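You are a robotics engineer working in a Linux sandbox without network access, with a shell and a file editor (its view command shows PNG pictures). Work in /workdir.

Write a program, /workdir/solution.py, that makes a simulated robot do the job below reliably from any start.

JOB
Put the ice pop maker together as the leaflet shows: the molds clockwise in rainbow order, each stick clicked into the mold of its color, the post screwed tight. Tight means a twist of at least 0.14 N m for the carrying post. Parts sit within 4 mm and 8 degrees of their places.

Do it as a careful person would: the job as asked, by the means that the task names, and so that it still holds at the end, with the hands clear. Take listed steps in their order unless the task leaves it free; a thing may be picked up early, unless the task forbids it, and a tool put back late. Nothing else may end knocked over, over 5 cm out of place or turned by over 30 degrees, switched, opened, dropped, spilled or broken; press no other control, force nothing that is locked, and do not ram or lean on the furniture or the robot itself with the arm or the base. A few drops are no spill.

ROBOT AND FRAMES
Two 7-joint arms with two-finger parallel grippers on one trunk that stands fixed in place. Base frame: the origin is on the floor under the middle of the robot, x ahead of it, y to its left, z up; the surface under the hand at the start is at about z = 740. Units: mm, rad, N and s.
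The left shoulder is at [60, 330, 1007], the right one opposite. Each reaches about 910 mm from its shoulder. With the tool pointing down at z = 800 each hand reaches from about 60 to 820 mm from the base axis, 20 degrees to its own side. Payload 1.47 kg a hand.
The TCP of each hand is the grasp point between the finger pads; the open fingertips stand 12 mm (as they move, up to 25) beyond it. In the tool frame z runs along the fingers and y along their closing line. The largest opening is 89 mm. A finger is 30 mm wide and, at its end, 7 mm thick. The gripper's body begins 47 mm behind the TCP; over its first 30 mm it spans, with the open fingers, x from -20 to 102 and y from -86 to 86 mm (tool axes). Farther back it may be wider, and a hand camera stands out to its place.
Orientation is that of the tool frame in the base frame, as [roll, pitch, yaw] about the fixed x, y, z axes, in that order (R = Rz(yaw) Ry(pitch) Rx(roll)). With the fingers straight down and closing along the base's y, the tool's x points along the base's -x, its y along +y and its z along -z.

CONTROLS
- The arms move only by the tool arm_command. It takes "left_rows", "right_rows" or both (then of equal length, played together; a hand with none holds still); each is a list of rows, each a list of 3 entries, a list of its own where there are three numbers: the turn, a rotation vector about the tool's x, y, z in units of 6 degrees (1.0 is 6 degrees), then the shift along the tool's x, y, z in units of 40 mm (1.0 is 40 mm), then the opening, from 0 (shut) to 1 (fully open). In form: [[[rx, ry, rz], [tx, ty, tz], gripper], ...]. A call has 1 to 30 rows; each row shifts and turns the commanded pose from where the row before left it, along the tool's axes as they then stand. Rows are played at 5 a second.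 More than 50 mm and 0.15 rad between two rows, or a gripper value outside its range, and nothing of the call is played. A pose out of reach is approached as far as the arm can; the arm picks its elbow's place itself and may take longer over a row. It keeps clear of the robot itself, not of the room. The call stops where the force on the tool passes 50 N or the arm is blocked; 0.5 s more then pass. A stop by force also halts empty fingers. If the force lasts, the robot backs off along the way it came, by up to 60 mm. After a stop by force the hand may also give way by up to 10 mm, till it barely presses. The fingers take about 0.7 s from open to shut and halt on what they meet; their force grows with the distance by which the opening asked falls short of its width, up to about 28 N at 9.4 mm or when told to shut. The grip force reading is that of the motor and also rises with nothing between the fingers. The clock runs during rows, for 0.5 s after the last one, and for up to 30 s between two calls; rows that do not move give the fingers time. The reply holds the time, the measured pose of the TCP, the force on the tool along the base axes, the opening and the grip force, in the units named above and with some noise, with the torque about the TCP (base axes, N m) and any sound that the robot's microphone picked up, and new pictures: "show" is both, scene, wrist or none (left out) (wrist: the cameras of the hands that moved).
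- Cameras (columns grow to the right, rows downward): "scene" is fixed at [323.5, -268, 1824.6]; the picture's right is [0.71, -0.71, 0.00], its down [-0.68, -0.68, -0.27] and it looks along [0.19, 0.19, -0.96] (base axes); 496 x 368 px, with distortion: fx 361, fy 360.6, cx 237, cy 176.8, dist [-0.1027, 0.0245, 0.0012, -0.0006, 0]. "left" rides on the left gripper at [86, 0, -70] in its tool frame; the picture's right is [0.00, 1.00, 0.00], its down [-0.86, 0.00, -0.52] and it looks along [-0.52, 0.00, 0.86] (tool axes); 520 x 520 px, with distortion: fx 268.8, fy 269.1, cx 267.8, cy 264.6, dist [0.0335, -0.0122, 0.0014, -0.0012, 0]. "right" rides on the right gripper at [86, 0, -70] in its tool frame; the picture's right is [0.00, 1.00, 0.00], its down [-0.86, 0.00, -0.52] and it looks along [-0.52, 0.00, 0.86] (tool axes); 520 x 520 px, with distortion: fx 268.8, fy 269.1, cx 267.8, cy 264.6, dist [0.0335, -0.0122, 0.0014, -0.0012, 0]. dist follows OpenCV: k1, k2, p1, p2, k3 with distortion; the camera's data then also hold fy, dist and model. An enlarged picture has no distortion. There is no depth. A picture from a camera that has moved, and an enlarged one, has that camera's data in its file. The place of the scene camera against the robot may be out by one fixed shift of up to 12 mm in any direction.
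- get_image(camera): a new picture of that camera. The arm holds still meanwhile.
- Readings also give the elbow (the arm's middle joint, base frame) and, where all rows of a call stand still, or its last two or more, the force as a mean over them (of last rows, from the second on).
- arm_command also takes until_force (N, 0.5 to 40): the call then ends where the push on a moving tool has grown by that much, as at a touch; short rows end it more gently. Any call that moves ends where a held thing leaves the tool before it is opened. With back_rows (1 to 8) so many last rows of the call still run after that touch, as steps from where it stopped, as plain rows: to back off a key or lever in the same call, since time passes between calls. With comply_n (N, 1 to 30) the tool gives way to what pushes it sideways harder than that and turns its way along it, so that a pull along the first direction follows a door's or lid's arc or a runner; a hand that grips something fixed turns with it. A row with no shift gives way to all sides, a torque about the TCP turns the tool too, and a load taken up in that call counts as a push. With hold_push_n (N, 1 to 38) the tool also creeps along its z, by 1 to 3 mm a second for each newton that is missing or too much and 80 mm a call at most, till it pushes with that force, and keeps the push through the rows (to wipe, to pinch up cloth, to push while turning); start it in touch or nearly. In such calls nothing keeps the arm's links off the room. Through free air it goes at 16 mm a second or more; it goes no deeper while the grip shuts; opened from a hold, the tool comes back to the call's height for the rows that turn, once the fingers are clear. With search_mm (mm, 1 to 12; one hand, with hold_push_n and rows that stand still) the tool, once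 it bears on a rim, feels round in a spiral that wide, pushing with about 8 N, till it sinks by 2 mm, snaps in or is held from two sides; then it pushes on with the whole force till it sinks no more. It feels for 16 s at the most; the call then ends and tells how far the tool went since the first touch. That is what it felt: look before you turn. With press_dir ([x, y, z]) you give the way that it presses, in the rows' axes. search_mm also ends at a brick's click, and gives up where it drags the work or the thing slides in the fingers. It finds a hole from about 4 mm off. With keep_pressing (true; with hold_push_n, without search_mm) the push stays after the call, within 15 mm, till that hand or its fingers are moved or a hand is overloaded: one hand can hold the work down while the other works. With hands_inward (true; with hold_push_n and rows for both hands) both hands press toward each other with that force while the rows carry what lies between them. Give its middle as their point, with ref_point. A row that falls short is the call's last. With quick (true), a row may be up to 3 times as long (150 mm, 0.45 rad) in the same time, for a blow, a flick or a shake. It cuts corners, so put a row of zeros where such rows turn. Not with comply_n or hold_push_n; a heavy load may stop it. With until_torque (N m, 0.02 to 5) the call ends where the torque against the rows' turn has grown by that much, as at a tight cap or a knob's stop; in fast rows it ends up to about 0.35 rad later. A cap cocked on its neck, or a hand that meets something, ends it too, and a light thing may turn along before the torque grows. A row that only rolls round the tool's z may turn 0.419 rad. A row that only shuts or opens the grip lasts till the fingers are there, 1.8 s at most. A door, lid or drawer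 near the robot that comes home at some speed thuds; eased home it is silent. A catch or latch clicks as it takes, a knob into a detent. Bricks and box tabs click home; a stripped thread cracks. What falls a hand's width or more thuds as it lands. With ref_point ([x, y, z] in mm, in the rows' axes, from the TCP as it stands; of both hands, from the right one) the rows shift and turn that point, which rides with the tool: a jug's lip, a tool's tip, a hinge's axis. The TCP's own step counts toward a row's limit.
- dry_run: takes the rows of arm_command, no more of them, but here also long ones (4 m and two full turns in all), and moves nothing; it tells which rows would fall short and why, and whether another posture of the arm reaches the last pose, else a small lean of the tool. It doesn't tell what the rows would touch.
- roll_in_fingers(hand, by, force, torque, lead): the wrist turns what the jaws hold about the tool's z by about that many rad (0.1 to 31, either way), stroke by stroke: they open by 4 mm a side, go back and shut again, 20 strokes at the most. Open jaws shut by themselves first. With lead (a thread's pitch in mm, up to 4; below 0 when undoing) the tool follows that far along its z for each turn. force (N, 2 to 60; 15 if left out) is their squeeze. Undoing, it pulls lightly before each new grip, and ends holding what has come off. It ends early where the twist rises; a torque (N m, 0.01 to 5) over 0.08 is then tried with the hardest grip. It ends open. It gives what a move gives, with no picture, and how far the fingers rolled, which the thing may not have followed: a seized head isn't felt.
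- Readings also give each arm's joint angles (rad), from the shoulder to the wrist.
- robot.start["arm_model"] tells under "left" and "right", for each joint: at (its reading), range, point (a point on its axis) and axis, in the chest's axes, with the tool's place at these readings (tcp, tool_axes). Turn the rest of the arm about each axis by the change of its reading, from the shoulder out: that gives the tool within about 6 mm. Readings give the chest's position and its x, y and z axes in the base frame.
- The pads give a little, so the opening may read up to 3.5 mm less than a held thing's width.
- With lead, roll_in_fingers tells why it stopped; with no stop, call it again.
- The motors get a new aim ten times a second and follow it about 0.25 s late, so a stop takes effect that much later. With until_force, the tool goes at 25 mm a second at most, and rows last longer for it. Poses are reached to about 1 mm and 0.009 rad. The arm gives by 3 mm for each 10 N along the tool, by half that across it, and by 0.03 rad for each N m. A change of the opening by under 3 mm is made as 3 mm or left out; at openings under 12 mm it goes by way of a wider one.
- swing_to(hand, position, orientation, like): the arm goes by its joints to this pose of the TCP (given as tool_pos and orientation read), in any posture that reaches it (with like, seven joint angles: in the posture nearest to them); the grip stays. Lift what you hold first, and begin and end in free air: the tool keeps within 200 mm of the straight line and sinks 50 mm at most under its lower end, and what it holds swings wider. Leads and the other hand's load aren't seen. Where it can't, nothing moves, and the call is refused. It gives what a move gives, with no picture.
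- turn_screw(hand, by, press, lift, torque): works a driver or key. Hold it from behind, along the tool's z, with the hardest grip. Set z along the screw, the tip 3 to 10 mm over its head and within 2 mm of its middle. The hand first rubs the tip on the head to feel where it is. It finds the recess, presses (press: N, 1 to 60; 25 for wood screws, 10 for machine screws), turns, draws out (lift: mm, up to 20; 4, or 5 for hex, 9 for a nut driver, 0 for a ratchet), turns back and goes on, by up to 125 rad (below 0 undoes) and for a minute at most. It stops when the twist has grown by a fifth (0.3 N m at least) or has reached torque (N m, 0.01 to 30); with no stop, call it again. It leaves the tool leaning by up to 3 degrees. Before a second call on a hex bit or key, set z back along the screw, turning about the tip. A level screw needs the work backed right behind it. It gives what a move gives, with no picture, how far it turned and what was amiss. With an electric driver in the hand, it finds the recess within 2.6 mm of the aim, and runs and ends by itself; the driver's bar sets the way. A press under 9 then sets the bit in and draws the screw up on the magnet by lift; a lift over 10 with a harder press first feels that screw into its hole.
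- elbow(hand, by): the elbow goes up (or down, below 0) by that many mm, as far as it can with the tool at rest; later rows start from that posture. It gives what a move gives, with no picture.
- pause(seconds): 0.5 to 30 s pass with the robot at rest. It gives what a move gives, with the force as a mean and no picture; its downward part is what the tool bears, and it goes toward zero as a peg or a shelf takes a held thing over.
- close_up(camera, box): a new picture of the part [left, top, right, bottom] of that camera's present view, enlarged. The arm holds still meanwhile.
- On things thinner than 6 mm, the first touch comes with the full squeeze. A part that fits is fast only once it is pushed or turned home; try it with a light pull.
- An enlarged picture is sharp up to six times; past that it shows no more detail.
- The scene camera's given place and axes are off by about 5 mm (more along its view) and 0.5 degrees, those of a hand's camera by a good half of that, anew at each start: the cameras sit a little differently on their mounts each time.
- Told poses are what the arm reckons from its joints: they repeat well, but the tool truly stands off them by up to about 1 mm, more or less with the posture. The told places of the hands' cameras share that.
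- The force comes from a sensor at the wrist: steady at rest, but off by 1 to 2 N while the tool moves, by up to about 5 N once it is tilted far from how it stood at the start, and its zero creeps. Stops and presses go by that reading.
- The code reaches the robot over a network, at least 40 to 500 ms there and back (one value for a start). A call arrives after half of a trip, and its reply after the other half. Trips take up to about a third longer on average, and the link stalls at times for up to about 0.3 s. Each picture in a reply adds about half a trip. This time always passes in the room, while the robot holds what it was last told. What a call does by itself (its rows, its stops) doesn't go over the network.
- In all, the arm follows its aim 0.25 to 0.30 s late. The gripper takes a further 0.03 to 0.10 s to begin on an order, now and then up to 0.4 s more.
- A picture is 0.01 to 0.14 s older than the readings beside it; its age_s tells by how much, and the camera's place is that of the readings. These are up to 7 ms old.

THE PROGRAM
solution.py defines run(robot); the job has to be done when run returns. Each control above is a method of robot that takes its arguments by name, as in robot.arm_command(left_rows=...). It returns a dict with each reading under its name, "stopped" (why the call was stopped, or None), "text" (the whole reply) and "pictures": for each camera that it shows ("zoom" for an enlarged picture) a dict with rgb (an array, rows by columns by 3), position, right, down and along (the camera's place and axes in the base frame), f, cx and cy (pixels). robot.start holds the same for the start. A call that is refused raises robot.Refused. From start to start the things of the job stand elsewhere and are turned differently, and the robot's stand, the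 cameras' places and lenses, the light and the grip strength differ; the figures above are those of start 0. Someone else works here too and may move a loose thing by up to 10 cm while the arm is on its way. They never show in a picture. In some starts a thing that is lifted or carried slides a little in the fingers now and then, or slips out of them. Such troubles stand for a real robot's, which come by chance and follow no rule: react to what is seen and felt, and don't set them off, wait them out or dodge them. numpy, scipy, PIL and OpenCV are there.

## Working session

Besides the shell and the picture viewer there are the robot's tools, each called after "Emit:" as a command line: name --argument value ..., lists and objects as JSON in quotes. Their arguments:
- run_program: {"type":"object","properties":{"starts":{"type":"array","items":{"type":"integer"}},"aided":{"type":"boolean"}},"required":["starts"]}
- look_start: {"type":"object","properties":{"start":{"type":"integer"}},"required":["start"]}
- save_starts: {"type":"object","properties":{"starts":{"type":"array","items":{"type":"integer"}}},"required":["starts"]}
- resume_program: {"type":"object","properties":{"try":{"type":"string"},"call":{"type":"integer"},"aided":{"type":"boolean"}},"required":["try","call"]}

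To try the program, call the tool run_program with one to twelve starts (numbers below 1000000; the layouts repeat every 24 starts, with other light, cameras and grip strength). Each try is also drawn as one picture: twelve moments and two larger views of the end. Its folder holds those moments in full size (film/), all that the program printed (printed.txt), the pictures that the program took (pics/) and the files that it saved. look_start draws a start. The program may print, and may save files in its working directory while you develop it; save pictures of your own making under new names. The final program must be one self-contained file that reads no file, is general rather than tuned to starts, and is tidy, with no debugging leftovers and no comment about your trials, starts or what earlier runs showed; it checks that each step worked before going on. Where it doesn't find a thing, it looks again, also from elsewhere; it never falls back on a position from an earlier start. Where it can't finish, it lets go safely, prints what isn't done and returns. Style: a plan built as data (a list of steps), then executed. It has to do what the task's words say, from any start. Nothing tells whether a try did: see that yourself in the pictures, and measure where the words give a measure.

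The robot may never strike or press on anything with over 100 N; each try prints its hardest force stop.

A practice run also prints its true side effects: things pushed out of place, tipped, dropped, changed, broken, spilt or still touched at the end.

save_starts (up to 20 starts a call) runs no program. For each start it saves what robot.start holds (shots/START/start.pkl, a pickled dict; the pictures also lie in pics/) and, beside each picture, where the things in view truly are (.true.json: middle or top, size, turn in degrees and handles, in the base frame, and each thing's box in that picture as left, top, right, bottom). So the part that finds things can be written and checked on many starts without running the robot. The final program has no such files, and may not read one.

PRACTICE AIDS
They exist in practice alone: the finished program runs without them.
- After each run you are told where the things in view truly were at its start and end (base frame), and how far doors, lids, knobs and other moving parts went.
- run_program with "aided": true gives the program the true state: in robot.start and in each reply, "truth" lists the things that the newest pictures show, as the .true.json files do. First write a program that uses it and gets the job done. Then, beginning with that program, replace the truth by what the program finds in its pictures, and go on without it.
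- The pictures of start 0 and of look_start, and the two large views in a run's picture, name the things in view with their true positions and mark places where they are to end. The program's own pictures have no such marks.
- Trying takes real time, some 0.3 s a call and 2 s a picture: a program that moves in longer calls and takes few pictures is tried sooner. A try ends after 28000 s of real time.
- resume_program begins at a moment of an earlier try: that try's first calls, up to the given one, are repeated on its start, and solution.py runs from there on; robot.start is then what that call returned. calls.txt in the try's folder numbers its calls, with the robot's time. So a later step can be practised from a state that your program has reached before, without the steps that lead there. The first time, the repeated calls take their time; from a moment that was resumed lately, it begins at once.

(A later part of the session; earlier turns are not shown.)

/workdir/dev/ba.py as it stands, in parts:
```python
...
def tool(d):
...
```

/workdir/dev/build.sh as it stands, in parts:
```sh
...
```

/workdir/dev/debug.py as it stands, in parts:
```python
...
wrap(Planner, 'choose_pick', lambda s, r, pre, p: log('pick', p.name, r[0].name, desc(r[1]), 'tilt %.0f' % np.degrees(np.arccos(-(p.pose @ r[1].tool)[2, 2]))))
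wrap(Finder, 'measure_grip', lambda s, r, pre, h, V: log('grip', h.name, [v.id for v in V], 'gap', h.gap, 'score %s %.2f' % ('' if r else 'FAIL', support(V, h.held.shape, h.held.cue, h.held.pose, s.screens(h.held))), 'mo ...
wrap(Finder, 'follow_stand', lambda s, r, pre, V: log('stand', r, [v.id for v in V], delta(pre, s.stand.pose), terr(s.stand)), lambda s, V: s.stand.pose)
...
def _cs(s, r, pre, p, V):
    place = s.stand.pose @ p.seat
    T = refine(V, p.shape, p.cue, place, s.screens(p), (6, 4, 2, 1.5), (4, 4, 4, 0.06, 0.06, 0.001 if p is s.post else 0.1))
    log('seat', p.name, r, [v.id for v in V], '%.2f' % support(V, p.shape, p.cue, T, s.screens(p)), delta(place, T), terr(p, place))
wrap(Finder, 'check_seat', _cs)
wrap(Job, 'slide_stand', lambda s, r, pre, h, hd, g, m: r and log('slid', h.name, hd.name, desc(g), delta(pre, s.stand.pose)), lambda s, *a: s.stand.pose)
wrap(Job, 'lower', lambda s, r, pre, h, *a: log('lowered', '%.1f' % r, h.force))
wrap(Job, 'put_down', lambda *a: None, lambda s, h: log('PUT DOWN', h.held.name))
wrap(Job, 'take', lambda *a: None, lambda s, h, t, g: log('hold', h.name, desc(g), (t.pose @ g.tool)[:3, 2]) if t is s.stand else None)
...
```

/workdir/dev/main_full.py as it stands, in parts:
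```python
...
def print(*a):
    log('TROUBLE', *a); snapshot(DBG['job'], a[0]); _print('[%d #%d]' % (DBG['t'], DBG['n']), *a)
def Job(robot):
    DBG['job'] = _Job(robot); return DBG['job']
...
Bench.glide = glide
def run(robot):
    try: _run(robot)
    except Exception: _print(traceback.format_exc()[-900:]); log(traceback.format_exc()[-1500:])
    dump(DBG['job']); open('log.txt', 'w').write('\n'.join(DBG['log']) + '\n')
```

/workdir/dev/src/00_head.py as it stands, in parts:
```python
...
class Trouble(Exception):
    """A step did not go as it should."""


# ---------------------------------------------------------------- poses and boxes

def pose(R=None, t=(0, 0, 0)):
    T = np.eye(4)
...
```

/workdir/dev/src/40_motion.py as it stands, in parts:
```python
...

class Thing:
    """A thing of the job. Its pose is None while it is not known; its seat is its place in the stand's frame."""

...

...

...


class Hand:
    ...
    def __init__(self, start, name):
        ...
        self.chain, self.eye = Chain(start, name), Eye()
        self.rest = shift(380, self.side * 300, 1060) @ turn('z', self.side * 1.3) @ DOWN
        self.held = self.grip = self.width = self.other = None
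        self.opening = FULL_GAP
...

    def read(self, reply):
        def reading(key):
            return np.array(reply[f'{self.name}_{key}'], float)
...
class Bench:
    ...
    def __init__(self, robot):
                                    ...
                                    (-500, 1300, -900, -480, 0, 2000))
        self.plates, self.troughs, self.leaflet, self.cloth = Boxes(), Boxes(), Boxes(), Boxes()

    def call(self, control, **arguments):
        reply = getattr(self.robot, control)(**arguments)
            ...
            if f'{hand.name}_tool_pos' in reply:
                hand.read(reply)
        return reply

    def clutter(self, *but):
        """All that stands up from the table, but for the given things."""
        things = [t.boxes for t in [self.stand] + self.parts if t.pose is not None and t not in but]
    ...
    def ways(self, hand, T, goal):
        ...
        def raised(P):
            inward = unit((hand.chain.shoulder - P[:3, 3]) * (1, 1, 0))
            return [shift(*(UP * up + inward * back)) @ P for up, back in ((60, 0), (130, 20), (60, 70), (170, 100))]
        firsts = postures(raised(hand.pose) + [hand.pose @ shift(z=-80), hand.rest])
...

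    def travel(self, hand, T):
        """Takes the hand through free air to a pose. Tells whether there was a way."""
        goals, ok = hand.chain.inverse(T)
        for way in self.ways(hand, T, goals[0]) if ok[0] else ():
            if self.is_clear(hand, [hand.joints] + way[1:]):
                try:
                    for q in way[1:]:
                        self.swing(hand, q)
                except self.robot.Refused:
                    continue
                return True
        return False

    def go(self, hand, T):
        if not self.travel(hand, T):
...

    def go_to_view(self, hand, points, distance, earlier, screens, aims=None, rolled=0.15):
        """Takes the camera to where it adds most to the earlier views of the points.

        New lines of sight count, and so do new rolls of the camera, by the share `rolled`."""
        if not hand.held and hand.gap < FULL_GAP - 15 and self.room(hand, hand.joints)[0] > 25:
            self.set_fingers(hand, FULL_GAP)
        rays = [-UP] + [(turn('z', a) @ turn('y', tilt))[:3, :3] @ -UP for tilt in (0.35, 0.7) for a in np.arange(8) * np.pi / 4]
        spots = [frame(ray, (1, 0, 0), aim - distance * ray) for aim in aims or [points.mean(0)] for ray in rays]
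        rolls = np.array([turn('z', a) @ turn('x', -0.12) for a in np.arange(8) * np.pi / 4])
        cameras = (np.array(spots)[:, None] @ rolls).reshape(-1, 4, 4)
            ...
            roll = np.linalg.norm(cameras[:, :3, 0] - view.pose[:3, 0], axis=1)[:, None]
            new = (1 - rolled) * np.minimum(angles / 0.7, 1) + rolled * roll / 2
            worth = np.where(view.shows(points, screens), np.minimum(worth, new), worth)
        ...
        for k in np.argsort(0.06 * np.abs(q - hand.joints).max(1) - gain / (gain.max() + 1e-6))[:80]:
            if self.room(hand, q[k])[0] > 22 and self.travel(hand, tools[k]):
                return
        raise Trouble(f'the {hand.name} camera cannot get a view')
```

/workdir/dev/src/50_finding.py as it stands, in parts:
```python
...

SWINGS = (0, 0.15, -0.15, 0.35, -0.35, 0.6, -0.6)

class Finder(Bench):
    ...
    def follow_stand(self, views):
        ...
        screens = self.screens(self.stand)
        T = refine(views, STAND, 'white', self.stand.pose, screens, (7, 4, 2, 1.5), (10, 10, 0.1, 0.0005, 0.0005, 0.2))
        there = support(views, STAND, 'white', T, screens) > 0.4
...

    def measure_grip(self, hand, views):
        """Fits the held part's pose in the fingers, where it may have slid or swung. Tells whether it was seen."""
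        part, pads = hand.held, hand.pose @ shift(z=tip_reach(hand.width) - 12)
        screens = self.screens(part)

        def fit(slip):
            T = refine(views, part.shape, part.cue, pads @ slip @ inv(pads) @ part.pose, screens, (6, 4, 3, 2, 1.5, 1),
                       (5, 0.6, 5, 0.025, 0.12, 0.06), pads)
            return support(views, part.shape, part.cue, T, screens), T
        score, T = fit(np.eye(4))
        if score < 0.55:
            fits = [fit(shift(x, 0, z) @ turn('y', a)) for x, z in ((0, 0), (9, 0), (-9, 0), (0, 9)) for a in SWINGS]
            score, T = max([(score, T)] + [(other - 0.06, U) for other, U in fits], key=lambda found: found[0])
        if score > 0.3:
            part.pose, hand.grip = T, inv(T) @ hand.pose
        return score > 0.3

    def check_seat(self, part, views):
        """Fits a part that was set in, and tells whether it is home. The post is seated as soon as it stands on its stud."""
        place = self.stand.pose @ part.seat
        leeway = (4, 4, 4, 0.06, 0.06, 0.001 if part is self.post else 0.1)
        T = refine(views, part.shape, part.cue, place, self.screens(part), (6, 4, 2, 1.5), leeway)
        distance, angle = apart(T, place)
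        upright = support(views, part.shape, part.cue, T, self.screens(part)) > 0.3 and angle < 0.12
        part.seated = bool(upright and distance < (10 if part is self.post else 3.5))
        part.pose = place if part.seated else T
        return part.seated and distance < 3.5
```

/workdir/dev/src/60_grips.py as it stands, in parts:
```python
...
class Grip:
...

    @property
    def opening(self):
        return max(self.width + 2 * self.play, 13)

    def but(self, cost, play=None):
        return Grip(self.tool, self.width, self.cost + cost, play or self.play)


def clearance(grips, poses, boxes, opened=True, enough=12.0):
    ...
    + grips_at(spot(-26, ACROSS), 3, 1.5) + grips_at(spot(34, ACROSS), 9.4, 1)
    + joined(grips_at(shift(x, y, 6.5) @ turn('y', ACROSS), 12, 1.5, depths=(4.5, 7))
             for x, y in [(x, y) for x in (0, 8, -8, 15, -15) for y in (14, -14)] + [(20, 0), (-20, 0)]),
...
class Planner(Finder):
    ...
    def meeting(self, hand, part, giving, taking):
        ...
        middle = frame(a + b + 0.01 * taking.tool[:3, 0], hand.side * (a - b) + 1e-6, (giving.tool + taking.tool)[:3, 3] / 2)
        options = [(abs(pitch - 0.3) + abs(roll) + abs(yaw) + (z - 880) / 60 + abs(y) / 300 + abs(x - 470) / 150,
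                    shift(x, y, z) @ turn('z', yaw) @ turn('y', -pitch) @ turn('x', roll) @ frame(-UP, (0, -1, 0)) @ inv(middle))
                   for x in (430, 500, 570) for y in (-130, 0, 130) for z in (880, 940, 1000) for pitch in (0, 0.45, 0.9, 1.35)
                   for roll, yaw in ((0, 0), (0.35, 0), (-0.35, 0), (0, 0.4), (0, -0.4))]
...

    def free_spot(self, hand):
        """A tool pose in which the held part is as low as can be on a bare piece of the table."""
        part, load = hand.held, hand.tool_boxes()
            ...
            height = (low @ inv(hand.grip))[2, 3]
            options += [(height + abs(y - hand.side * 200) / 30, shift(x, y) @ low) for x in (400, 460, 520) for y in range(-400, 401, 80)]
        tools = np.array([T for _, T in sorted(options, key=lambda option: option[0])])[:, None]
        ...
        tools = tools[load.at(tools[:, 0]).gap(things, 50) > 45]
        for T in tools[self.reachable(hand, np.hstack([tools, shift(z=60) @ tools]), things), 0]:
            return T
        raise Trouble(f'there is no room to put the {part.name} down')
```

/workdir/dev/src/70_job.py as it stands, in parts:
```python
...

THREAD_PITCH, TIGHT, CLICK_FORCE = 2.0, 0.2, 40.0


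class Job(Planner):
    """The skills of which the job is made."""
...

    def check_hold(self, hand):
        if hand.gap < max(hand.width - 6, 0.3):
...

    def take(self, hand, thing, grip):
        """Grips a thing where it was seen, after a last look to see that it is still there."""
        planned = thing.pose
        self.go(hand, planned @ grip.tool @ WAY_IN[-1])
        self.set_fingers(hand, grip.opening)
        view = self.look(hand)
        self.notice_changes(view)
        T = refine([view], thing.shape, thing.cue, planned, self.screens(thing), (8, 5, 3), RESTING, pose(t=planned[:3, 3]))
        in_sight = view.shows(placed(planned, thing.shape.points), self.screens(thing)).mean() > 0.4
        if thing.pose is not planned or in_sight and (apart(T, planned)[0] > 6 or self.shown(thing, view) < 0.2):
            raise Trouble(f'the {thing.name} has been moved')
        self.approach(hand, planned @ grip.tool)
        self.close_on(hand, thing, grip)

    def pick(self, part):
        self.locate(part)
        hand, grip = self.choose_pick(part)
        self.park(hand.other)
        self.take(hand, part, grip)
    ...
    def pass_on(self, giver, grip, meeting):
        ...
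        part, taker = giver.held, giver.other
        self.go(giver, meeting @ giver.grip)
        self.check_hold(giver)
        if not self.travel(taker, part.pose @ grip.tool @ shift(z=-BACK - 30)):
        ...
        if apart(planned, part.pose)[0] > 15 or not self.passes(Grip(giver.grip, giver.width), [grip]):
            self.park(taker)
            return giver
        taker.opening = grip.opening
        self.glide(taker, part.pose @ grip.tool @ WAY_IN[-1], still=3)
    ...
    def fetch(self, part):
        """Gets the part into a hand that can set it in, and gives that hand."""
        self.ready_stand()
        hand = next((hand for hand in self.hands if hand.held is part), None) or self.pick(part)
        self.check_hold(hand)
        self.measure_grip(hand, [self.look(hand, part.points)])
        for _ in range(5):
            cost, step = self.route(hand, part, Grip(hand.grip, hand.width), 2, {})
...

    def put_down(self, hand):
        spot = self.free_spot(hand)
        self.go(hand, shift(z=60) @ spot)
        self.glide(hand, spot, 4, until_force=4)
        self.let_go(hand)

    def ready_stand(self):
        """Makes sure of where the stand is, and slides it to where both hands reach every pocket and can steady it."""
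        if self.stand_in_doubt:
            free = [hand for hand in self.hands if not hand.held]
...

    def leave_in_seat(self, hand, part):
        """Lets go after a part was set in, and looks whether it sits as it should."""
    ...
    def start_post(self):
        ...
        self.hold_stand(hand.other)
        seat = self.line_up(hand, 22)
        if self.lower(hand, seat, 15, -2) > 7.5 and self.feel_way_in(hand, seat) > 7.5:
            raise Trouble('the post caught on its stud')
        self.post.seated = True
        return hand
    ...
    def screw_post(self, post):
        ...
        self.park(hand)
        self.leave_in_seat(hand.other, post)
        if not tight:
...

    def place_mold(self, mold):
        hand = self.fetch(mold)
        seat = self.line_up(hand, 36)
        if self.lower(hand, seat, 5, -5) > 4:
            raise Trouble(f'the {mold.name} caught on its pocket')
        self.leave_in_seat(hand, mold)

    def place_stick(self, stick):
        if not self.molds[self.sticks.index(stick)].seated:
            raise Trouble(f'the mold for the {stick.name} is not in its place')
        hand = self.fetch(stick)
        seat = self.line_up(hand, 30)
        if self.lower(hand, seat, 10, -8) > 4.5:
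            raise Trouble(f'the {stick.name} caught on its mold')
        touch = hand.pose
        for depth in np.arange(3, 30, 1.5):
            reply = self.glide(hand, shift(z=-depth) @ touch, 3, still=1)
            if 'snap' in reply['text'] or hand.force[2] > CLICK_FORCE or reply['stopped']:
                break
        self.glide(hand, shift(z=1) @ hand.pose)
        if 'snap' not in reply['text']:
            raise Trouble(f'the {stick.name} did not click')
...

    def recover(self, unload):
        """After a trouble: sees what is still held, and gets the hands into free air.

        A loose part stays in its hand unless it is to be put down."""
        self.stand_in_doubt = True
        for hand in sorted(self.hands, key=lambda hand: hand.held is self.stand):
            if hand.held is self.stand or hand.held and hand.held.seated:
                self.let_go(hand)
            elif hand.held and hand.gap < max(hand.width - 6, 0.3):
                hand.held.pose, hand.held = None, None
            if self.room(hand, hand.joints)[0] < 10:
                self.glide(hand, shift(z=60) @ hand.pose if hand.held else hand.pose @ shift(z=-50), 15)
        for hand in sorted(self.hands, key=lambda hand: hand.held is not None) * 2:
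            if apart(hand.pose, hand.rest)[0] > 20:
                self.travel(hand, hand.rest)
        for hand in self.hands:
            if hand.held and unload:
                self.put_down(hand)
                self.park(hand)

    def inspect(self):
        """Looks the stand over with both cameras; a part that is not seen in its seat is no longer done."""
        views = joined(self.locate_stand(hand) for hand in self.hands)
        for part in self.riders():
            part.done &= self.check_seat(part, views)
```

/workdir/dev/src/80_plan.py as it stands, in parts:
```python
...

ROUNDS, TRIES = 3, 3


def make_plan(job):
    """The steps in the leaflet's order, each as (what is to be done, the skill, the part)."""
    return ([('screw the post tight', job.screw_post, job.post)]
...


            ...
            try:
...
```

```bash
cd /workdir && sed -n 7,24p runs/012_start0/log.txt | cut -c1-170
```

```text
[  80 #35] survey post [ 1.3 -0.   1. ] tilt 84/84; red mold [1.4 0.2 1.4] tilt 0/0; orange mold [ 0.9  1.  -1.3] tilt 0/0; yellow mold [ 1.3 -0.   0.1] tilt 0/0; green m
[ 116 #38] stand True [16] [ 0.4  0.6 -0. ] [ 0.   0.  -0.5] err [ 0.5 -0.6  0.7] tilt 0/0
[ 120 #39] hold left w50 play7 cost0.2 z27 lean0 [-0. -0. -1.]
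[ 135 #46] TROUBLE screw the post tight: the left hand missed the stand
[ 140 #49] stand False [18] [ 0. -0.  0.] [-0.  0.  0.] err [69.5 -2.6  0.7] tilt 0/0
[ 140 #50] find_stand ['0.93 [488.1 -64.5]']
[ 146 #52] stand True [19, 20] [ 0.   0.1 -0. ] [-0. -0. -0.] err [ 0.1 -0.5  0.2] tilt 0/0
[ 156 #58] located post err [0.2 0.5 0. ] tilt 84/84 ['21:0.84', '22:0.75']
[ 156 #58] pick post left w14 play7 cost2.0 z-24 lean80 tilt 5
[ 172 #66] grip left [24] gap 13.9 score  0.78 moved [-0.8  0.5 -0.6] [ 0.3 -0.6  0.2] err [ 1.2 -0.1  0.3] tilt 84/84
[ 172 #66] pass left w32 play6 cost0.3 z60 lean0 [500.2  10.1 853.7]
[ 185 #72] grip left [25, 26] gap 13.9 score  0.51 moved [ 0.2 -0.2  0.1] [0.1 0.3 0. ] err [1.1 1.2 0.3] tilt 40/41
[ 199 #80] grip right [27, 28] gap 31.6 score  0.57 moved [-0.7  0.2 -0.2] [0.2 0.5 0.2] err [ 0.9  1.  -0.5] tilt 40/41
[ 208 #82] stopped swing_to stopped (right hand): the held thing left the tool; the commanded pose is now the measured one
[ 208 #82] TROUBLE screw the post tight: the right arm was stopped: stopped (right hand): the held thing left the tool; the commanded pose is now the measured one
[ 213 #85] stand True [29] [-0.1  0.2  0. ] [0. 0. 0.] err [ 0.4 -0.5  0.2] tilt 0/0
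[ 237 #98] located post err [-0.2  1.2  0.6] tilt 86/87 ['34:0.90', '35:0.72']
[ 237 #98] pick post right w14 play7 cost0.7 z22 lean90 tilt 4
```

```bash
cd /workdir && cat > dev/t6.py <<'E'
exec(open('dev/ld.py').read())
b=load('012_start0')
for i in range(15,20):
    v=b.d['views'][i]; print(i,v['call'],v['hand'],v['truth'].get('ice pop stand',{}).get('centre'),v['tool'][:3,3])
v=b.view(17); st=b.stand
for n,T in v.info['things'].items(): b.by[n].pose=T
print(v.shows(placed(st.pose,st.shape.points),b.screens(st)).mean(), b.shown(st,v))
ids=[i for i,v in enumerate(b.d['views']) if 110<v['call']<128]; print(ids)
v=b.view(ids[-1])
for n,T in v.info['things'].items(): b.by[n].pose=T
print(v.shows(placed(st.pose,st.shape.points),b.screens(st)).mean(), b.shown(st,v), v.info['truth']['ice pop stand']['centre'], st.pose[:3,3])
T = refine([v], st.shape, st.cue, st.pose, b.screens(st), (8, 5, 3), RESTING, pose(t=st.pose[:3, 3])); print(T[:3,3])
show(b,[17,ids[-1]],[st],size=450)
E
python3 dev/t6.py; sed -n 38,47p runs/012_start0/calls.txt | cut -c1-150
```

```text
15 35 left [557.0, -66.0, 757.0] [476.6 -77.3 940.4]
16 38 right [557.0, -66.0, 757.0] [ 520.7 -100.9  971.1]
17 42 left [557.0, -66.0, 757.0] [612.7 -94.4 850.5]
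18 49 right [488.0, -64.0, 757.0] [ 521.7 -102.7  970.8]
19 50 right [488.0, -64.0, 757.0] [ 521.7 -102.7  970.8]
0.7847222222222222 0.8773011510038602
[38, 39, 40, 41, 42, 43]
1.0 0.6353273763584504 [488.0, -64.0, 757.0] [488.6 -64.5 740.2]
[489.2 -57.2 739.3]
38 116.6 s close_up
39 119.7 s swing_to
40 122.7 s swing_to
41 124.5 s arm_command
42 124.9 s get_image
43 128.9 s arm_command
44 130.8 s arm_command
45 132.9 s arm_command
46 134.7 s arm_command
47 137.7 s swing_to
```

View /workdir/v/x.png

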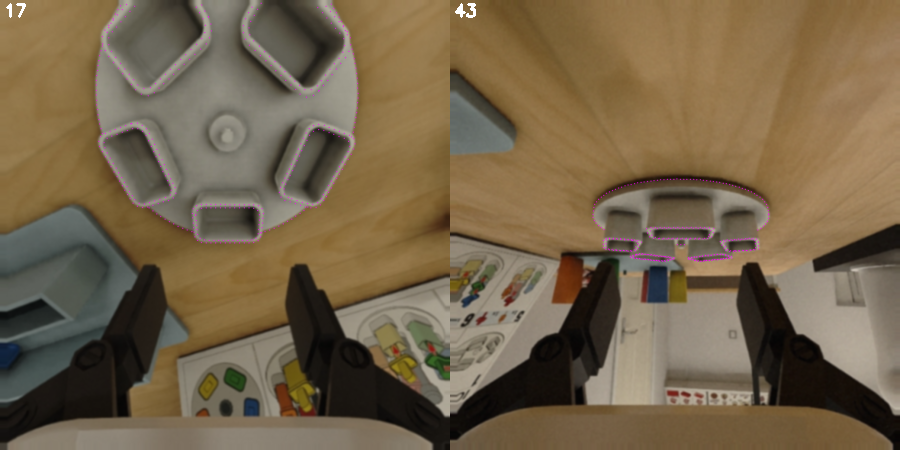

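```bash
cd /workdir && ls runs/012_start3 && cat > /tmp/ed.py <<'E'
def sub(path, old, new, count=1):
    s = open(path).read()
    assert s.count(old) >= 1, (path, old[:70])
    assert count != 1 or s.count(old) == 1, ('many', path, old[:70])
    open(path, 'w').write(s.replace(old, new))
def method(path, name, new):
    """Replace a whole method (4-space indented def) by new text."""
    import re
    s = open(path).read()
    m = re.search(r'^    def %s\(.*?(?=^    def |^    @|^\S|\Z)' % name, s, re.S | re.M)
    assert m, name
    tail = m.group(0)[len(m.group(0).rstrip('\n')):]
    open(path, 'w').write(s[:m.start()] + (new.strip('\n') + tail if new else '') + s[m.end():])
def function(path, name, new):
    import re
    s = open(path).read()
    m = re.search(r'^def %s\(.*?(?=^\S|\Z)' % name, s, re.S | re.M)
    assert m, name
    tail = m.group(0)[len(m.group(0).rstrip('\n')):]
    open(path, 'w').write(s[:m.start()] + (new.strip('\n') + tail if new else '') + s[m.end():])
H, R, S, V, M, F, G, J, P = ['/workdir/dev/src/%s.py' % n for n in ('00_head', '10_robot', '20_shapes', '30_vision', '40_motion', '50_finding', '60_grips', '70_job', '80_plan')]
E
cp /tmp/ed.py dev/ed.py; mkdir -p dev/bak && cp -r dev/src dev/bak/src012
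cat > /tmp/e1.py <<'E'
exec(open('/workdir/dev/ed.py').read())
# ---- motion
sub(M, """        self.rest = shift(380, self.side * 300, 1060) @ turn('z', self.side * 1.3) @ DOWN
""", "")
sub(M, '''    def read(self, reply):
''', '''    @property
    def rest(self):
        """Where the hand waits; with a load it stays lower and farther in from the table's edge."""
        x, z = (470, 1010) if self.held else (380, 1060)
        return shift(x, self.side * 300, z) @ turn('z', self.side * 1.3) @ DOWN

    def read(self, reply):
''')
sub(M, "for up, back in ((60, 0), (130, 20), (60, 70), (170, 100))]", "for up, back in DETOURS]")
sub(M, '''class Thing:
''', '''DETOURS = ((60, 0), (135, 0), (210, 0), (135, 40), (60, 70), (170, 100))


class Thing:
''')
sub(M, '''        self.plates, self.troughs, self.leaflet, self.cloth = Boxes(), Boxes(), Boxes(), Boxes()
''', '''        self.plates, self.troughs, self.leaflet, self.cloth = Boxes(), Boxes(), Boxes(), Boxes()
        self.snaps = 0
''')
sub(M, '''                hand.read(reply)
        return reply
''', '''                hand.read(reply)
        self.snaps += 'snap' in reply['text'].partition('heard:')[2].partition('\\n')[0]
        return reply
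''')
method(M, 'travel', '''
    def travel(self, hand, T):
        """Takes the hand through free air to a pose. Tells whether there was a way."""
        goals, ok = hand.chain.inverse(T)
        ways = self.ways(hand, T, goals[0]) if ok[0] else ()
        for way in itertools.islice((way[1:] for way in ways if self.is_clear(hand, [hand.joints] + way[1:])), 4):
            try:
                for q in way:
                    self.swing(hand, q)
                return True
            except self.robot.Refused:
                continue
        return False
''')
method(M, 'park', '''
    def withdraw(self, hand):
        """Takes the hand to its rest, and tells whether there was a way."""
        return apart(hand.pose, hand.rest)[0] < 20 or self.travel(hand, hand.rest)

    def park(self, hand):
        """Takes the hand to its rest; the other one makes way if need be."""
        if not self.withdraw(hand):
            if hand.other.held is not self.stand:
                self.withdraw(hand.other)
            self.go(hand, hand.rest)
''')
sub(M, "aims=None, rolled=0.15):", "aims=None, rolled=0.15, spread=0.75):")
sub(M, "        New lines of sight count, and so do new rolls of the camera, by the share `rolled`.", "        New lines of sight count up to the angle `spread`, and so do new rolls of the camera, by the share `rolled`.")
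sub(M, "        rays = [-UP] + [(turn('z', a) @ turn('y', tilt))[:3, :3] @ -UP for tilt in (0.35, 0.7) for a in np.arange(8) * np.pi / 4]\n",
       "        rays = [-UP] + [(turn('z', a) @ turn('y', tilt))[:3, :3] @ -UP\n                        for tilt in np.arange(0.35, spread, 0.35) for a in np.arange(8) * np.pi / 4]\n")
sub(M, "np.minimum(angles / 0.7, 1)", "np.minimum(angles / spread, 1)")
sub(M, """            if self.room(hand, q[k])[0] > 22 and self.travel(hand, tools[k]):
                return
        raise Trouble(f'the {hand.name} camera cannot get a view')
""", """            if min(self.room(hand, q[k])[0], hand.tool_boxes().at(tools[k]).gap(screens)[0] - 6) > 22 and self.travel(hand, tools[k]):
                return
        raise NoView(f'the {hand.name} camera cannot get a view')
""")
sub(H, '''    """A step did not go as it should."""
''', '''    """A step did not go as it should."""


class NoView(Trouble):
    """A camera cannot be brought to see what it should."""
''')
# ---- finding
sub(F, "(10, 10, 0.1, 0.0005, 0.0005, 0.2))", "(10, 10, 0.001, 1e-5, 1e-5, 0.2))")
sub(F, "SWINGS = (0, 0.15, -0.15, 0.35, -0.35, 0.6, -0.6)", """SLIPS = ([shift(x, 0, z) @ turn('y', a) for x, z in ((0, 0), (9, 0), (-9, 0), (0, 9))
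          for a in (0, 0.15, -0.15, 0.35, -0.35, 0.6, -0.6)] + [turn(axis, a) for axis in 'xz' for a in (0.35, -0.35)])""")
method(F, 'measure_grip', '''
    def measure_grip(self, hand, views):
        """Fits the held part's pose in the fingers, where it may have slid or swung. Tells whether it was seen."""
        part, pads = hand.held, hand.pose @ shift(z=tip_reach(hand.width) - 12)
        screens = self.screens(part)

        def fit(slip, leeway):
            start = pads @ slip @ inv(pads) @ part.pose
            T = refine(views, part.shape, part.cue, start, screens, (6, 4, 3, 2, 1.5, 1), leeway, pads)
            return support(views, part.shape, part.cue, T, screens), T
        score, T = fit(np.eye(4), (5, 0.8, 5, 0.03, 0.12, 0.06))
        if score < 0.55:
            fits = [fit(slip, (8, 2, 8, 0.15, 0.15, 0.15)) for slip in SLIPS]
            score, T = max([(score, T)] + [(other - 0.06, U) for other, U in fits], key=lambda found: found[0])
        if score > 0.3:
            part.pose, hand.grip = T, inv(T) @ hand.pose
        return score > 0.3

    def place_for(self, part, views):
        """Where a part is to sit. A stick's place goes with its mold, which has some play in its pocket."""
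        if part not in self.sticks:
            return self.stand.pose @ part.seat
        mold = self.molds[self.sticks.index(part)]
        screens = self.screens(mold)
        T = refine(views, MOLD, mold.cue, mold.pose, screens, (4, 3, 2, 1.5, 1), (2.5, 2.5, 0.2, 0.005, 0.005, 0.1))
        return T @ STICK_IN_MOLD
''')
method(F, 'check_seat', '''
    def check_seat(self, part, views):
        """Fits a part that was set in, and tells whether it is home. The post is seated as soon as it stands on its stud."""
        place = self.stand.pose @ part.seat
        leeway = (1, 1, 4, 0.03, 0.03, 0.001) if part is self.post else (2, 2, 3, 0.04, 0.04, 0.1)
        T = refine(views, part.shape, part.cue, place, self.screens(part), (6, 4, 2, 1.5), leeway)
        distance, angle = apart(T, place)
        upright = support(views, part.shape, part.cue, T, self.screens(part)) > 0.25 and angle < 0.16
        part.seated = bool(upright and distance < (10 if part is self.post else 5))
        part.pose = place if part.seated else T
        return part.seated and (T - place)[2, 3] < 4
''')
# ---- grips
sub(G, "@ turn('y', ACROSS), 12, 1.5, depths=(4.5, 7))", "@ turn('y', ACROSS), 12, 5, depths=(4.5, 7))")
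sub(G, "for x in (430, 500, 570) for y in (-130, 0, 130)", "for x in (440, 505, 570) for y in (-130, 0, 130)")
sub(G, "abs(x - 470) / 150", "abs(x - 500) / 150")
sub(G, '''    def free_spot(self, hand):
        """A tool pose in which the held part is as low as can be on a bare piece of the table."""''', '''    def free_spots(self, hand):
        """Tool poses in which the held part is as low as can be on a bare piece of the table, the best first."""''')
sub(G, "(height + abs(y - hand.side * 200) / 30, shift(x, y) @ low) for x in (400, 460, 520) for y", "(height + abs(y - hand.side * 200) / 30 + abs(x - 480) / 20, shift(x, y) @ low)\n                        for x in (400, 450, 500, 550) for y")
sub(G, """        for T in tools[self.reachable(hand, np.hstack([tools, shift(z=60) @ tools]), things), 0]:
            return T
        raise Trouble(f'there is no room to put the {part.name} down')
""", """        return tools[self.reachable(hand, np.hstack([tools, shift(z=60) @ tools]), things), 0] if len(tools) else tools
""")
# ---- job
sub(J, "THREAD_PITCH, TIGHT, CLICK_FORCE = 2.0, 0.2, 40.0\n", """THREAD_PITCH, TIGHT, CLICK_FORCE = 2.0, 0.2, 40.0
# Heights over the seat: where a part is lined up, from where it goes down slowly, and below which it is in.
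DESCENT = {POST: (22, 15, 7.5), MOLD: (36, 5, 4), STICK: (24, 10, 4.2)}
""")
method(J, 'check_hold', '''
    def notice_loss(self, hand):
        """Tells whether the hand has lost its part, which is then taken to lie below it."""
        if hand.held in self.parts and hand.gap < max(hand.width - 6, 0.3):
            part, hand.held = hand.held, None
            part.pose = shift(z=TABLE_Z + 20 - part.pose[2, 3]) @ part.pose
            return True
        return False

    def check_hold(self, hand):
        part = hand.held
        if self.notice_loss(hand):
            raise Trouble(f'the {part.name} slipped out of the {hand.name} hand')
''')
method(J, 'behold', '''
    def behold(self, hand, lookers, *others):
        """Makes sure that the hand still has its part, and sees how it sits in the fingers. Gives the views."""
        self.check_hold(hand)
        views = [self.look(looker, np.vstack([thing.points for thing in (hand.held, *others)])) for looker in lookers]
        if not self.measure_grip(hand, views):
            raise Trouble(f'the {hand.held.name} is not seen in the {hand.name} hand')
        return views

    def still_there(self, hand, thing):
        """Looks whether a thing is where it was seen; if the camera cannot tell, it is taken to be."""
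        before, view = thing.pose, self.look(hand)
        self.notice_changes(view)
        in_sight = view.shows(placed(before, thing.shape.points), self.screens(thing)).mean() > 0.4
        return thing.pose is before and not (in_sight and self.shown(thing, view) < 0.2)
''')
method(J, 'take', '''
    def take(self, hand, thing, grip):
        """Grips a thing where it was seen, looking on the way whether it is still there."""
        T = thing.pose @ grip.tool
        self.go(hand, T @ WAY_IN[-1])
        self.set_fingers(hand, grip.opening)
        if self.still_there(hand, thing):
            self.approach(hand, T)
            if self.still_there(hand, thing):
                return self.close_on(hand, thing, grip)
            self.glide(hand, T @ WAY_IN[-1], 15)
        raise Trouble(f'the {thing.name} is not where it was')
''')
sub(J, "        self.locate(part)\n        hand, grip = self.choose_pick(part)", "        self.locate(part)\n        self.ready_stand()\n        hand, grip = self.choose_pick(part)")
sub(J, "        self.go(giver, meeting @ giver.grip)\n", "        self.park(taker)\n        self.go(giver, meeting @ giver.grip)\n")
sub(J, """        self.ready_stand()
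        hand = next((hand for hand in self.hands if hand.held is part), None) or self.pick(part)
        self.check_hold(hand)
        self.measure_grip(hand, [self.look(hand, part.points)])
""", """        hand = next((hand for hand in self.hands if hand.held is part), None) or self.pick(part)
        self.check_hold(hand)
        self.ready_stand()
""")
method(J, 'put_down', '''
    def put_down(self, hand):
        self.park(hand.other)
        spot = next((T for T in self.free_spots(hand)[:12] if self.travel(hand, shift(z=60) @ T)), None)
        if spot is None:
            raise Trouble(f'there is no room to put the {hand.held.name} down')
        self.glide(hand, spot, 4, until_force=4)
        self.let_go(hand)
''')
method(J, 'line_up', '''
    def bring_over_seat(self, hand):
        """Carries the held part to above its seat, and gives its turn there."""
        part = hand.held
        if not hand.other.held:
            self.park(hand.other)
        for _, spin in self.settings(hand, part, [Grip(hand.grip, hand.width)]):
            if self.travel(hand, shift(z=HOVER[part.shape]) @ self.stand.pose @ part.seat @ turn('z', spin) @ hand.grip):
                self.check_hold(hand)
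                return turn('z', spin)
        raise Trouble(f'the {part.name} cannot be brought over its seat')

    def watchers(self, hand):
        """Lets the other camera watch the held part from the side, if it can. Gives the hands that watch."""
        part, down = hand.held, shift(z=-HOVER[hand.held.shape])
        points = np.vstack([part.points, placed(shift(z=-35), part.points)])
        screens = self.screens(part) + hand.arm_boxes() + gripper_boxes(hand.gap).at(down @ hand.pose)
        try:
            if not hand.other.held:
                self.go_to_view(hand.other, points[points[:, 2] < part.pose[2, 3]], 260, [self.look(hand)], screens, None, 0, 1.35)
        except NoView:
            return [hand]
        return self.hands

    def line_up(self, hand, spin, lookers):
        """Lines the held part up just over its seat, and gives the tool's pose for the seat."""
        part = hand.held
        for _ in range(4):
            views = self.behold(hand, lookers, self.stand)
            if not self.follow_stand(views):
                raise Trouble('the stand is not where it was')
            if not self.settings(hand, part, [Grip(hand.grip, hand.width)]):
                raise Trouble(f'the {part.name} has slid in the fingers')
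            seat = self.place_for(part, views) @ spin @ hand.grip
            above = shift(z=DESCENT[part.shape][0]) @ seat
            distance, angle = apart(hand.pose, above)
            if distance < 4 and angle < 0.04:
                return seat
            if distance > 20:
                self.glide(hand, shift(z=(part.pose - above @ inv(hand.grip))[2, 3]) @ above, 12)
            self.glide(hand, above, 12)
        raise Trouble(f'the {part.name} does not hold still in the fingers')
''')
method(J, 'lower', '''
    def lower(self, hand, seat):
        """Lowers the held part till it touches, slowly at the last. Gives the rest of the way to its seat."""
        if not self.glide(hand, shift(z=DESCENT[hand.held.shape][1]) @ seat, 3, until_force=5)['stopped']:
            self.glide(hand, shift(z=-8) @ seat, 1.5, until_force=4)
        self.check_hold(hand)
        return (hand.pose - seat)[2, 3]
''')
method(J, 'leave_in_seat', '''
    def set_in(self, hand):
        """Sets the held part into its seat, as far as it goes without force. Gives the hands that watch."""
        part, spin = hand.held, self.bring_over_seat(hand)
        lookers = self.watchers(hand)
        seat, home = self.line_up(hand, spin, lookers), DESCENT[part.shape][2]
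        if self.lower(hand, seat) > home and self.feel_way_in(hand, seat) > home:
            raise Trouble(f'the {part.name} caught on a rim')
        return lookers

    def leave_in_seat(self, hand, part, lookers):
        """Lets go after a part was set in, and looks whether it sits as it should."""
        self.let_go(hand)
        self.set_fingers(hand, 75)
        part.seated = True
        self.note_stand(self.stand.pose)
        views = [self.look(looker, np.vstack([part.points, self.stand.points])) for looker in lookers]
        if not (self.follow_stand(views) and self.check_seat(part, views)):
            views = joined(self.locate_stand(looker) for looker in self.hands)
            if not self.check_seat(part, views):
                raise Trouble(f'the {part.name} does not sit in its place')
''')
sub(J, """        seat = self.line_up(hand, 22)
        if self.lower(hand, seat, 15, -2) > 7.5 and self.feel_way_in(hand, seat) > 7.5:
            raise Trouble('the post caught on its stud')
""", "        self.set_in(hand)\n")
sub(J, "self.leave_in_seat(hand.other, post)", "self.leave_in_seat(hand.other, post, [hand.other])")
method(J, 'place_mold', '''
    def place_mold(self, mold):
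        hand = self.fetch(mold)
        self.leave_in_seat(hand, mold, self.set_in(hand))

    def brings_along(self, hand, mold, lookers):
        """Lifts the held stick a little, and tells whether its mold comes along."""
        low, up = hand.pose, shift(z=10)
        self.glide(hand, up @ low)
        views = [self.look(looker, mold.points) for looker in lookers]
        stays, rises = (support(views, MOLD, mold.cue, T, self.screens(mold), 2.0) for T in (mold.pose, up @ mold.pose))
        self.glide(hand, low, 2, until_force=4)
        return rises > stays
''')
method(J, 'place_stick', '''
    def place_stick(self, stick):
        """Sets a stick into its mold and presses ever harder till it clicks."""
        hand, snaps = self.fetch(stick), self.snaps
        lookers = self.set_in(hand)
        touch = hand.pose
        for depth in np.arange(3, 30, 1.5):
            if self.snaps > snaps or hand.force[2] > CLICK_FORCE or self.glide(hand, shift(z=-depth) @ touch, 3, still=1)['stopped']:
                break
        self.glide(hand, shift(z=1) @ hand.pose)
        if self.snaps == snaps and not self.brings_along(hand, self.molds[self.sticks.index(stick)], lookers):
            raise Trouble(f'the {stick.name} did not click')
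        self.leave_in_seat(hand, stick, lookers)
''')
method(J, 'recover', '''
    def recover(self, unload):
        """After a trouble: sees what is still held, and gets the hands into free air.

        A loose part stays in its hand unless it is to be put down."""
        self.stand_in_doubt = True
        for hand in sorted(self.hands, key=lambda hand: hand.held is self.stand):
            if hand.held is self.stand or hand.held and hand.held.seated:
                self.let_go(hand)
            self.notice_loss(hand)
            if self.room(hand, hand.joints)[0] < 10:
                self.glide(hand, shift(z=70) @ hand.pose if hand.held else hand.pose @ shift(z=-50), 15)
        order = sorted(self.hands, key=lambda hand: hand.held is not None)
        for _ in range(3):
            stuck = [hand for hand in order if not self.withdraw(hand)]
            for hand in stuck:
                if not self.withdraw(hand):
                    self.glide(hand, shift(z=40) @ hand.pose, 10, until_force=8)
        for hand in self.hands:
            if hand.held and unload:
                self.put_down(hand)
                self.park(hand)
''')
method(J, 'inspect', '''
    def inspect(self):
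        """Looks the stand over with both cameras; a part that is not seen in its seat is no longer done."""
        views = joined(self.locate_stand(hand) for hand in self.hands)
        covered = [mold for mold, stick in zip(self.molds, self.sticks) if stick.seated]
        for part in self.riders():
            if part not in covered:
                part.done &= self.check_seat(part, views)
''')
# ---- plan
sub(P, "ROUNDS, TRIES = 3, 3", "ROUNDS, TRIES = 3, 6")
function(P, 'make_plan', '''
def make_plan(job):
    """The steps in the leaflet's order, each as (what is to be done, the skill, the part, the parts it rests on)."""
    return ([('screw the post tight', job.screw_post, job.post, [])]
            + [(f'put the {mold.name} in its pocket', job.place_mold, mold, []) for mold in job.molds]
            + [(f'click the {stick.name} into its mold', job.place_stick, stick, [mold])
               for mold, stick in zip(job.molds, job.sticks)])
''')
sub(P, "unload=count > 1", "unload=count % 2 == 0")
function(P, 'run', '''
def run(robot):
    job = Job(robot)
    plan = make_plan(job)
    if attempt(job, 'find the things', job.survey):
        for _ in range(ROUNDS):
            for title, skill, part, below in plan:
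                if not part.done and all(other.done for other in below):
                    part.done = attempt(job, title, skill, part)
            attempt(job, 'look the work over', job.inspect)
            if all(part.done for part in job.parts):
                break
    attempt(job, 'take the hands away', job.recover, True)
    for title, _, part, _ in plan:
        if not part.done:
            print(f'not done: {title}')
''')
# ---- dev
D, MF = '/workdir/dev/debug.py', '/workdir/dev/main_full.py'
sub(MF, "    log('TROUBLE', *a); snapshot(DBG['job'], a[0]); _print('[%d #%d]' % (DBG['t'], DBG['n']), *a)\n",
 "    log('TROUBLE', *a); snapshot(DBG['job'], a[0]); DBG['troubles'] = DBG.get('troubles', 0) + ('left the tool' not in a[0])\n    if DBG['troubles'] > MOST: raise SystemError('too many troubles')\nMOST = 7\n")
sub(MF, "    except Exception: _print(traceback.format_exc()[-900:]); log(traceback.format_exc()[-1500:])\n", "    except SystemError: log('GAVE UP')\n    except Exception: _print(traceback.format_exc()[-600:]); log('CRASH', traceback.format_exc()[-1500:])\n    log('END', sum(p.done for p in DBG['job'].parts), 'cpu %.0f' % time.process_time())\n")
sub(D, "(4, 4, 4, 0.06, 0.06, 0.001 if p is s.post else 0.1))", "(1, 1, 4, 0.03, 0.03, 0.001) if p is s.post else (2, 2, 3, 0.04, 0.04, 0.1))")
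sub(D, "wrap(Job, 'put_down',", "wrap(Job, 'feel_way_in', lambda s, r, pre, h, *a: log('FELT', '%.1f' % r, h.force, delta(pre, h.pose), DBG['reply']['text'][:200].split('\\n')[0]), lambda s, h, *a: h.pose)\nwrap(Finder, 'place_for', lambda s, r, pre, p, V: p in s.sticks and log('mold at', delta(s.stand.pose @ p.seat, r), terr(s.molds[s.sticks.index(p)], r @ inv(STICK_IN_MOLD))))\nwrap(Job, 'watchers', lambda s, r, pre, h: len(r) < 2 and log('NO WATCHER'))\nwrap(Job, 'put_down',")
E
python3 /tmp/e1.py && dev/build.sh dev/main_full.py && grep -rn "heard" runs/012_start3/*.txt | head -3 | cut -c1-200
cat > dev/sm.sh <<'E'
#!/bin/bash
# sm.sh RUN : short summary of the logs
for d in $(ls -d /workdir/runs/$1_start* | sort -V); do echo "== ${d##*/} $(grep END $d/log.txt)"; grep -E "TROUBLE|CRASH|GAVE|FELT|NO WATCHER|PUT DOWN|Error" $d/log.txt | sed -E 's/TROUBLE (screw|put|click) the ([a-z]+( mold| stick)?)[^:]*:/\2:/; s/the (left|right) arm was stopped.*left the tool.*/SLIP/' | cut -c1-${2:-130}; done
E
chmod +x dev/sm.sh
```

```text
calls.txt
data.pkl
film
film.png
log.txt
pics
printed.txt
solution.py
1907 solution.py
```

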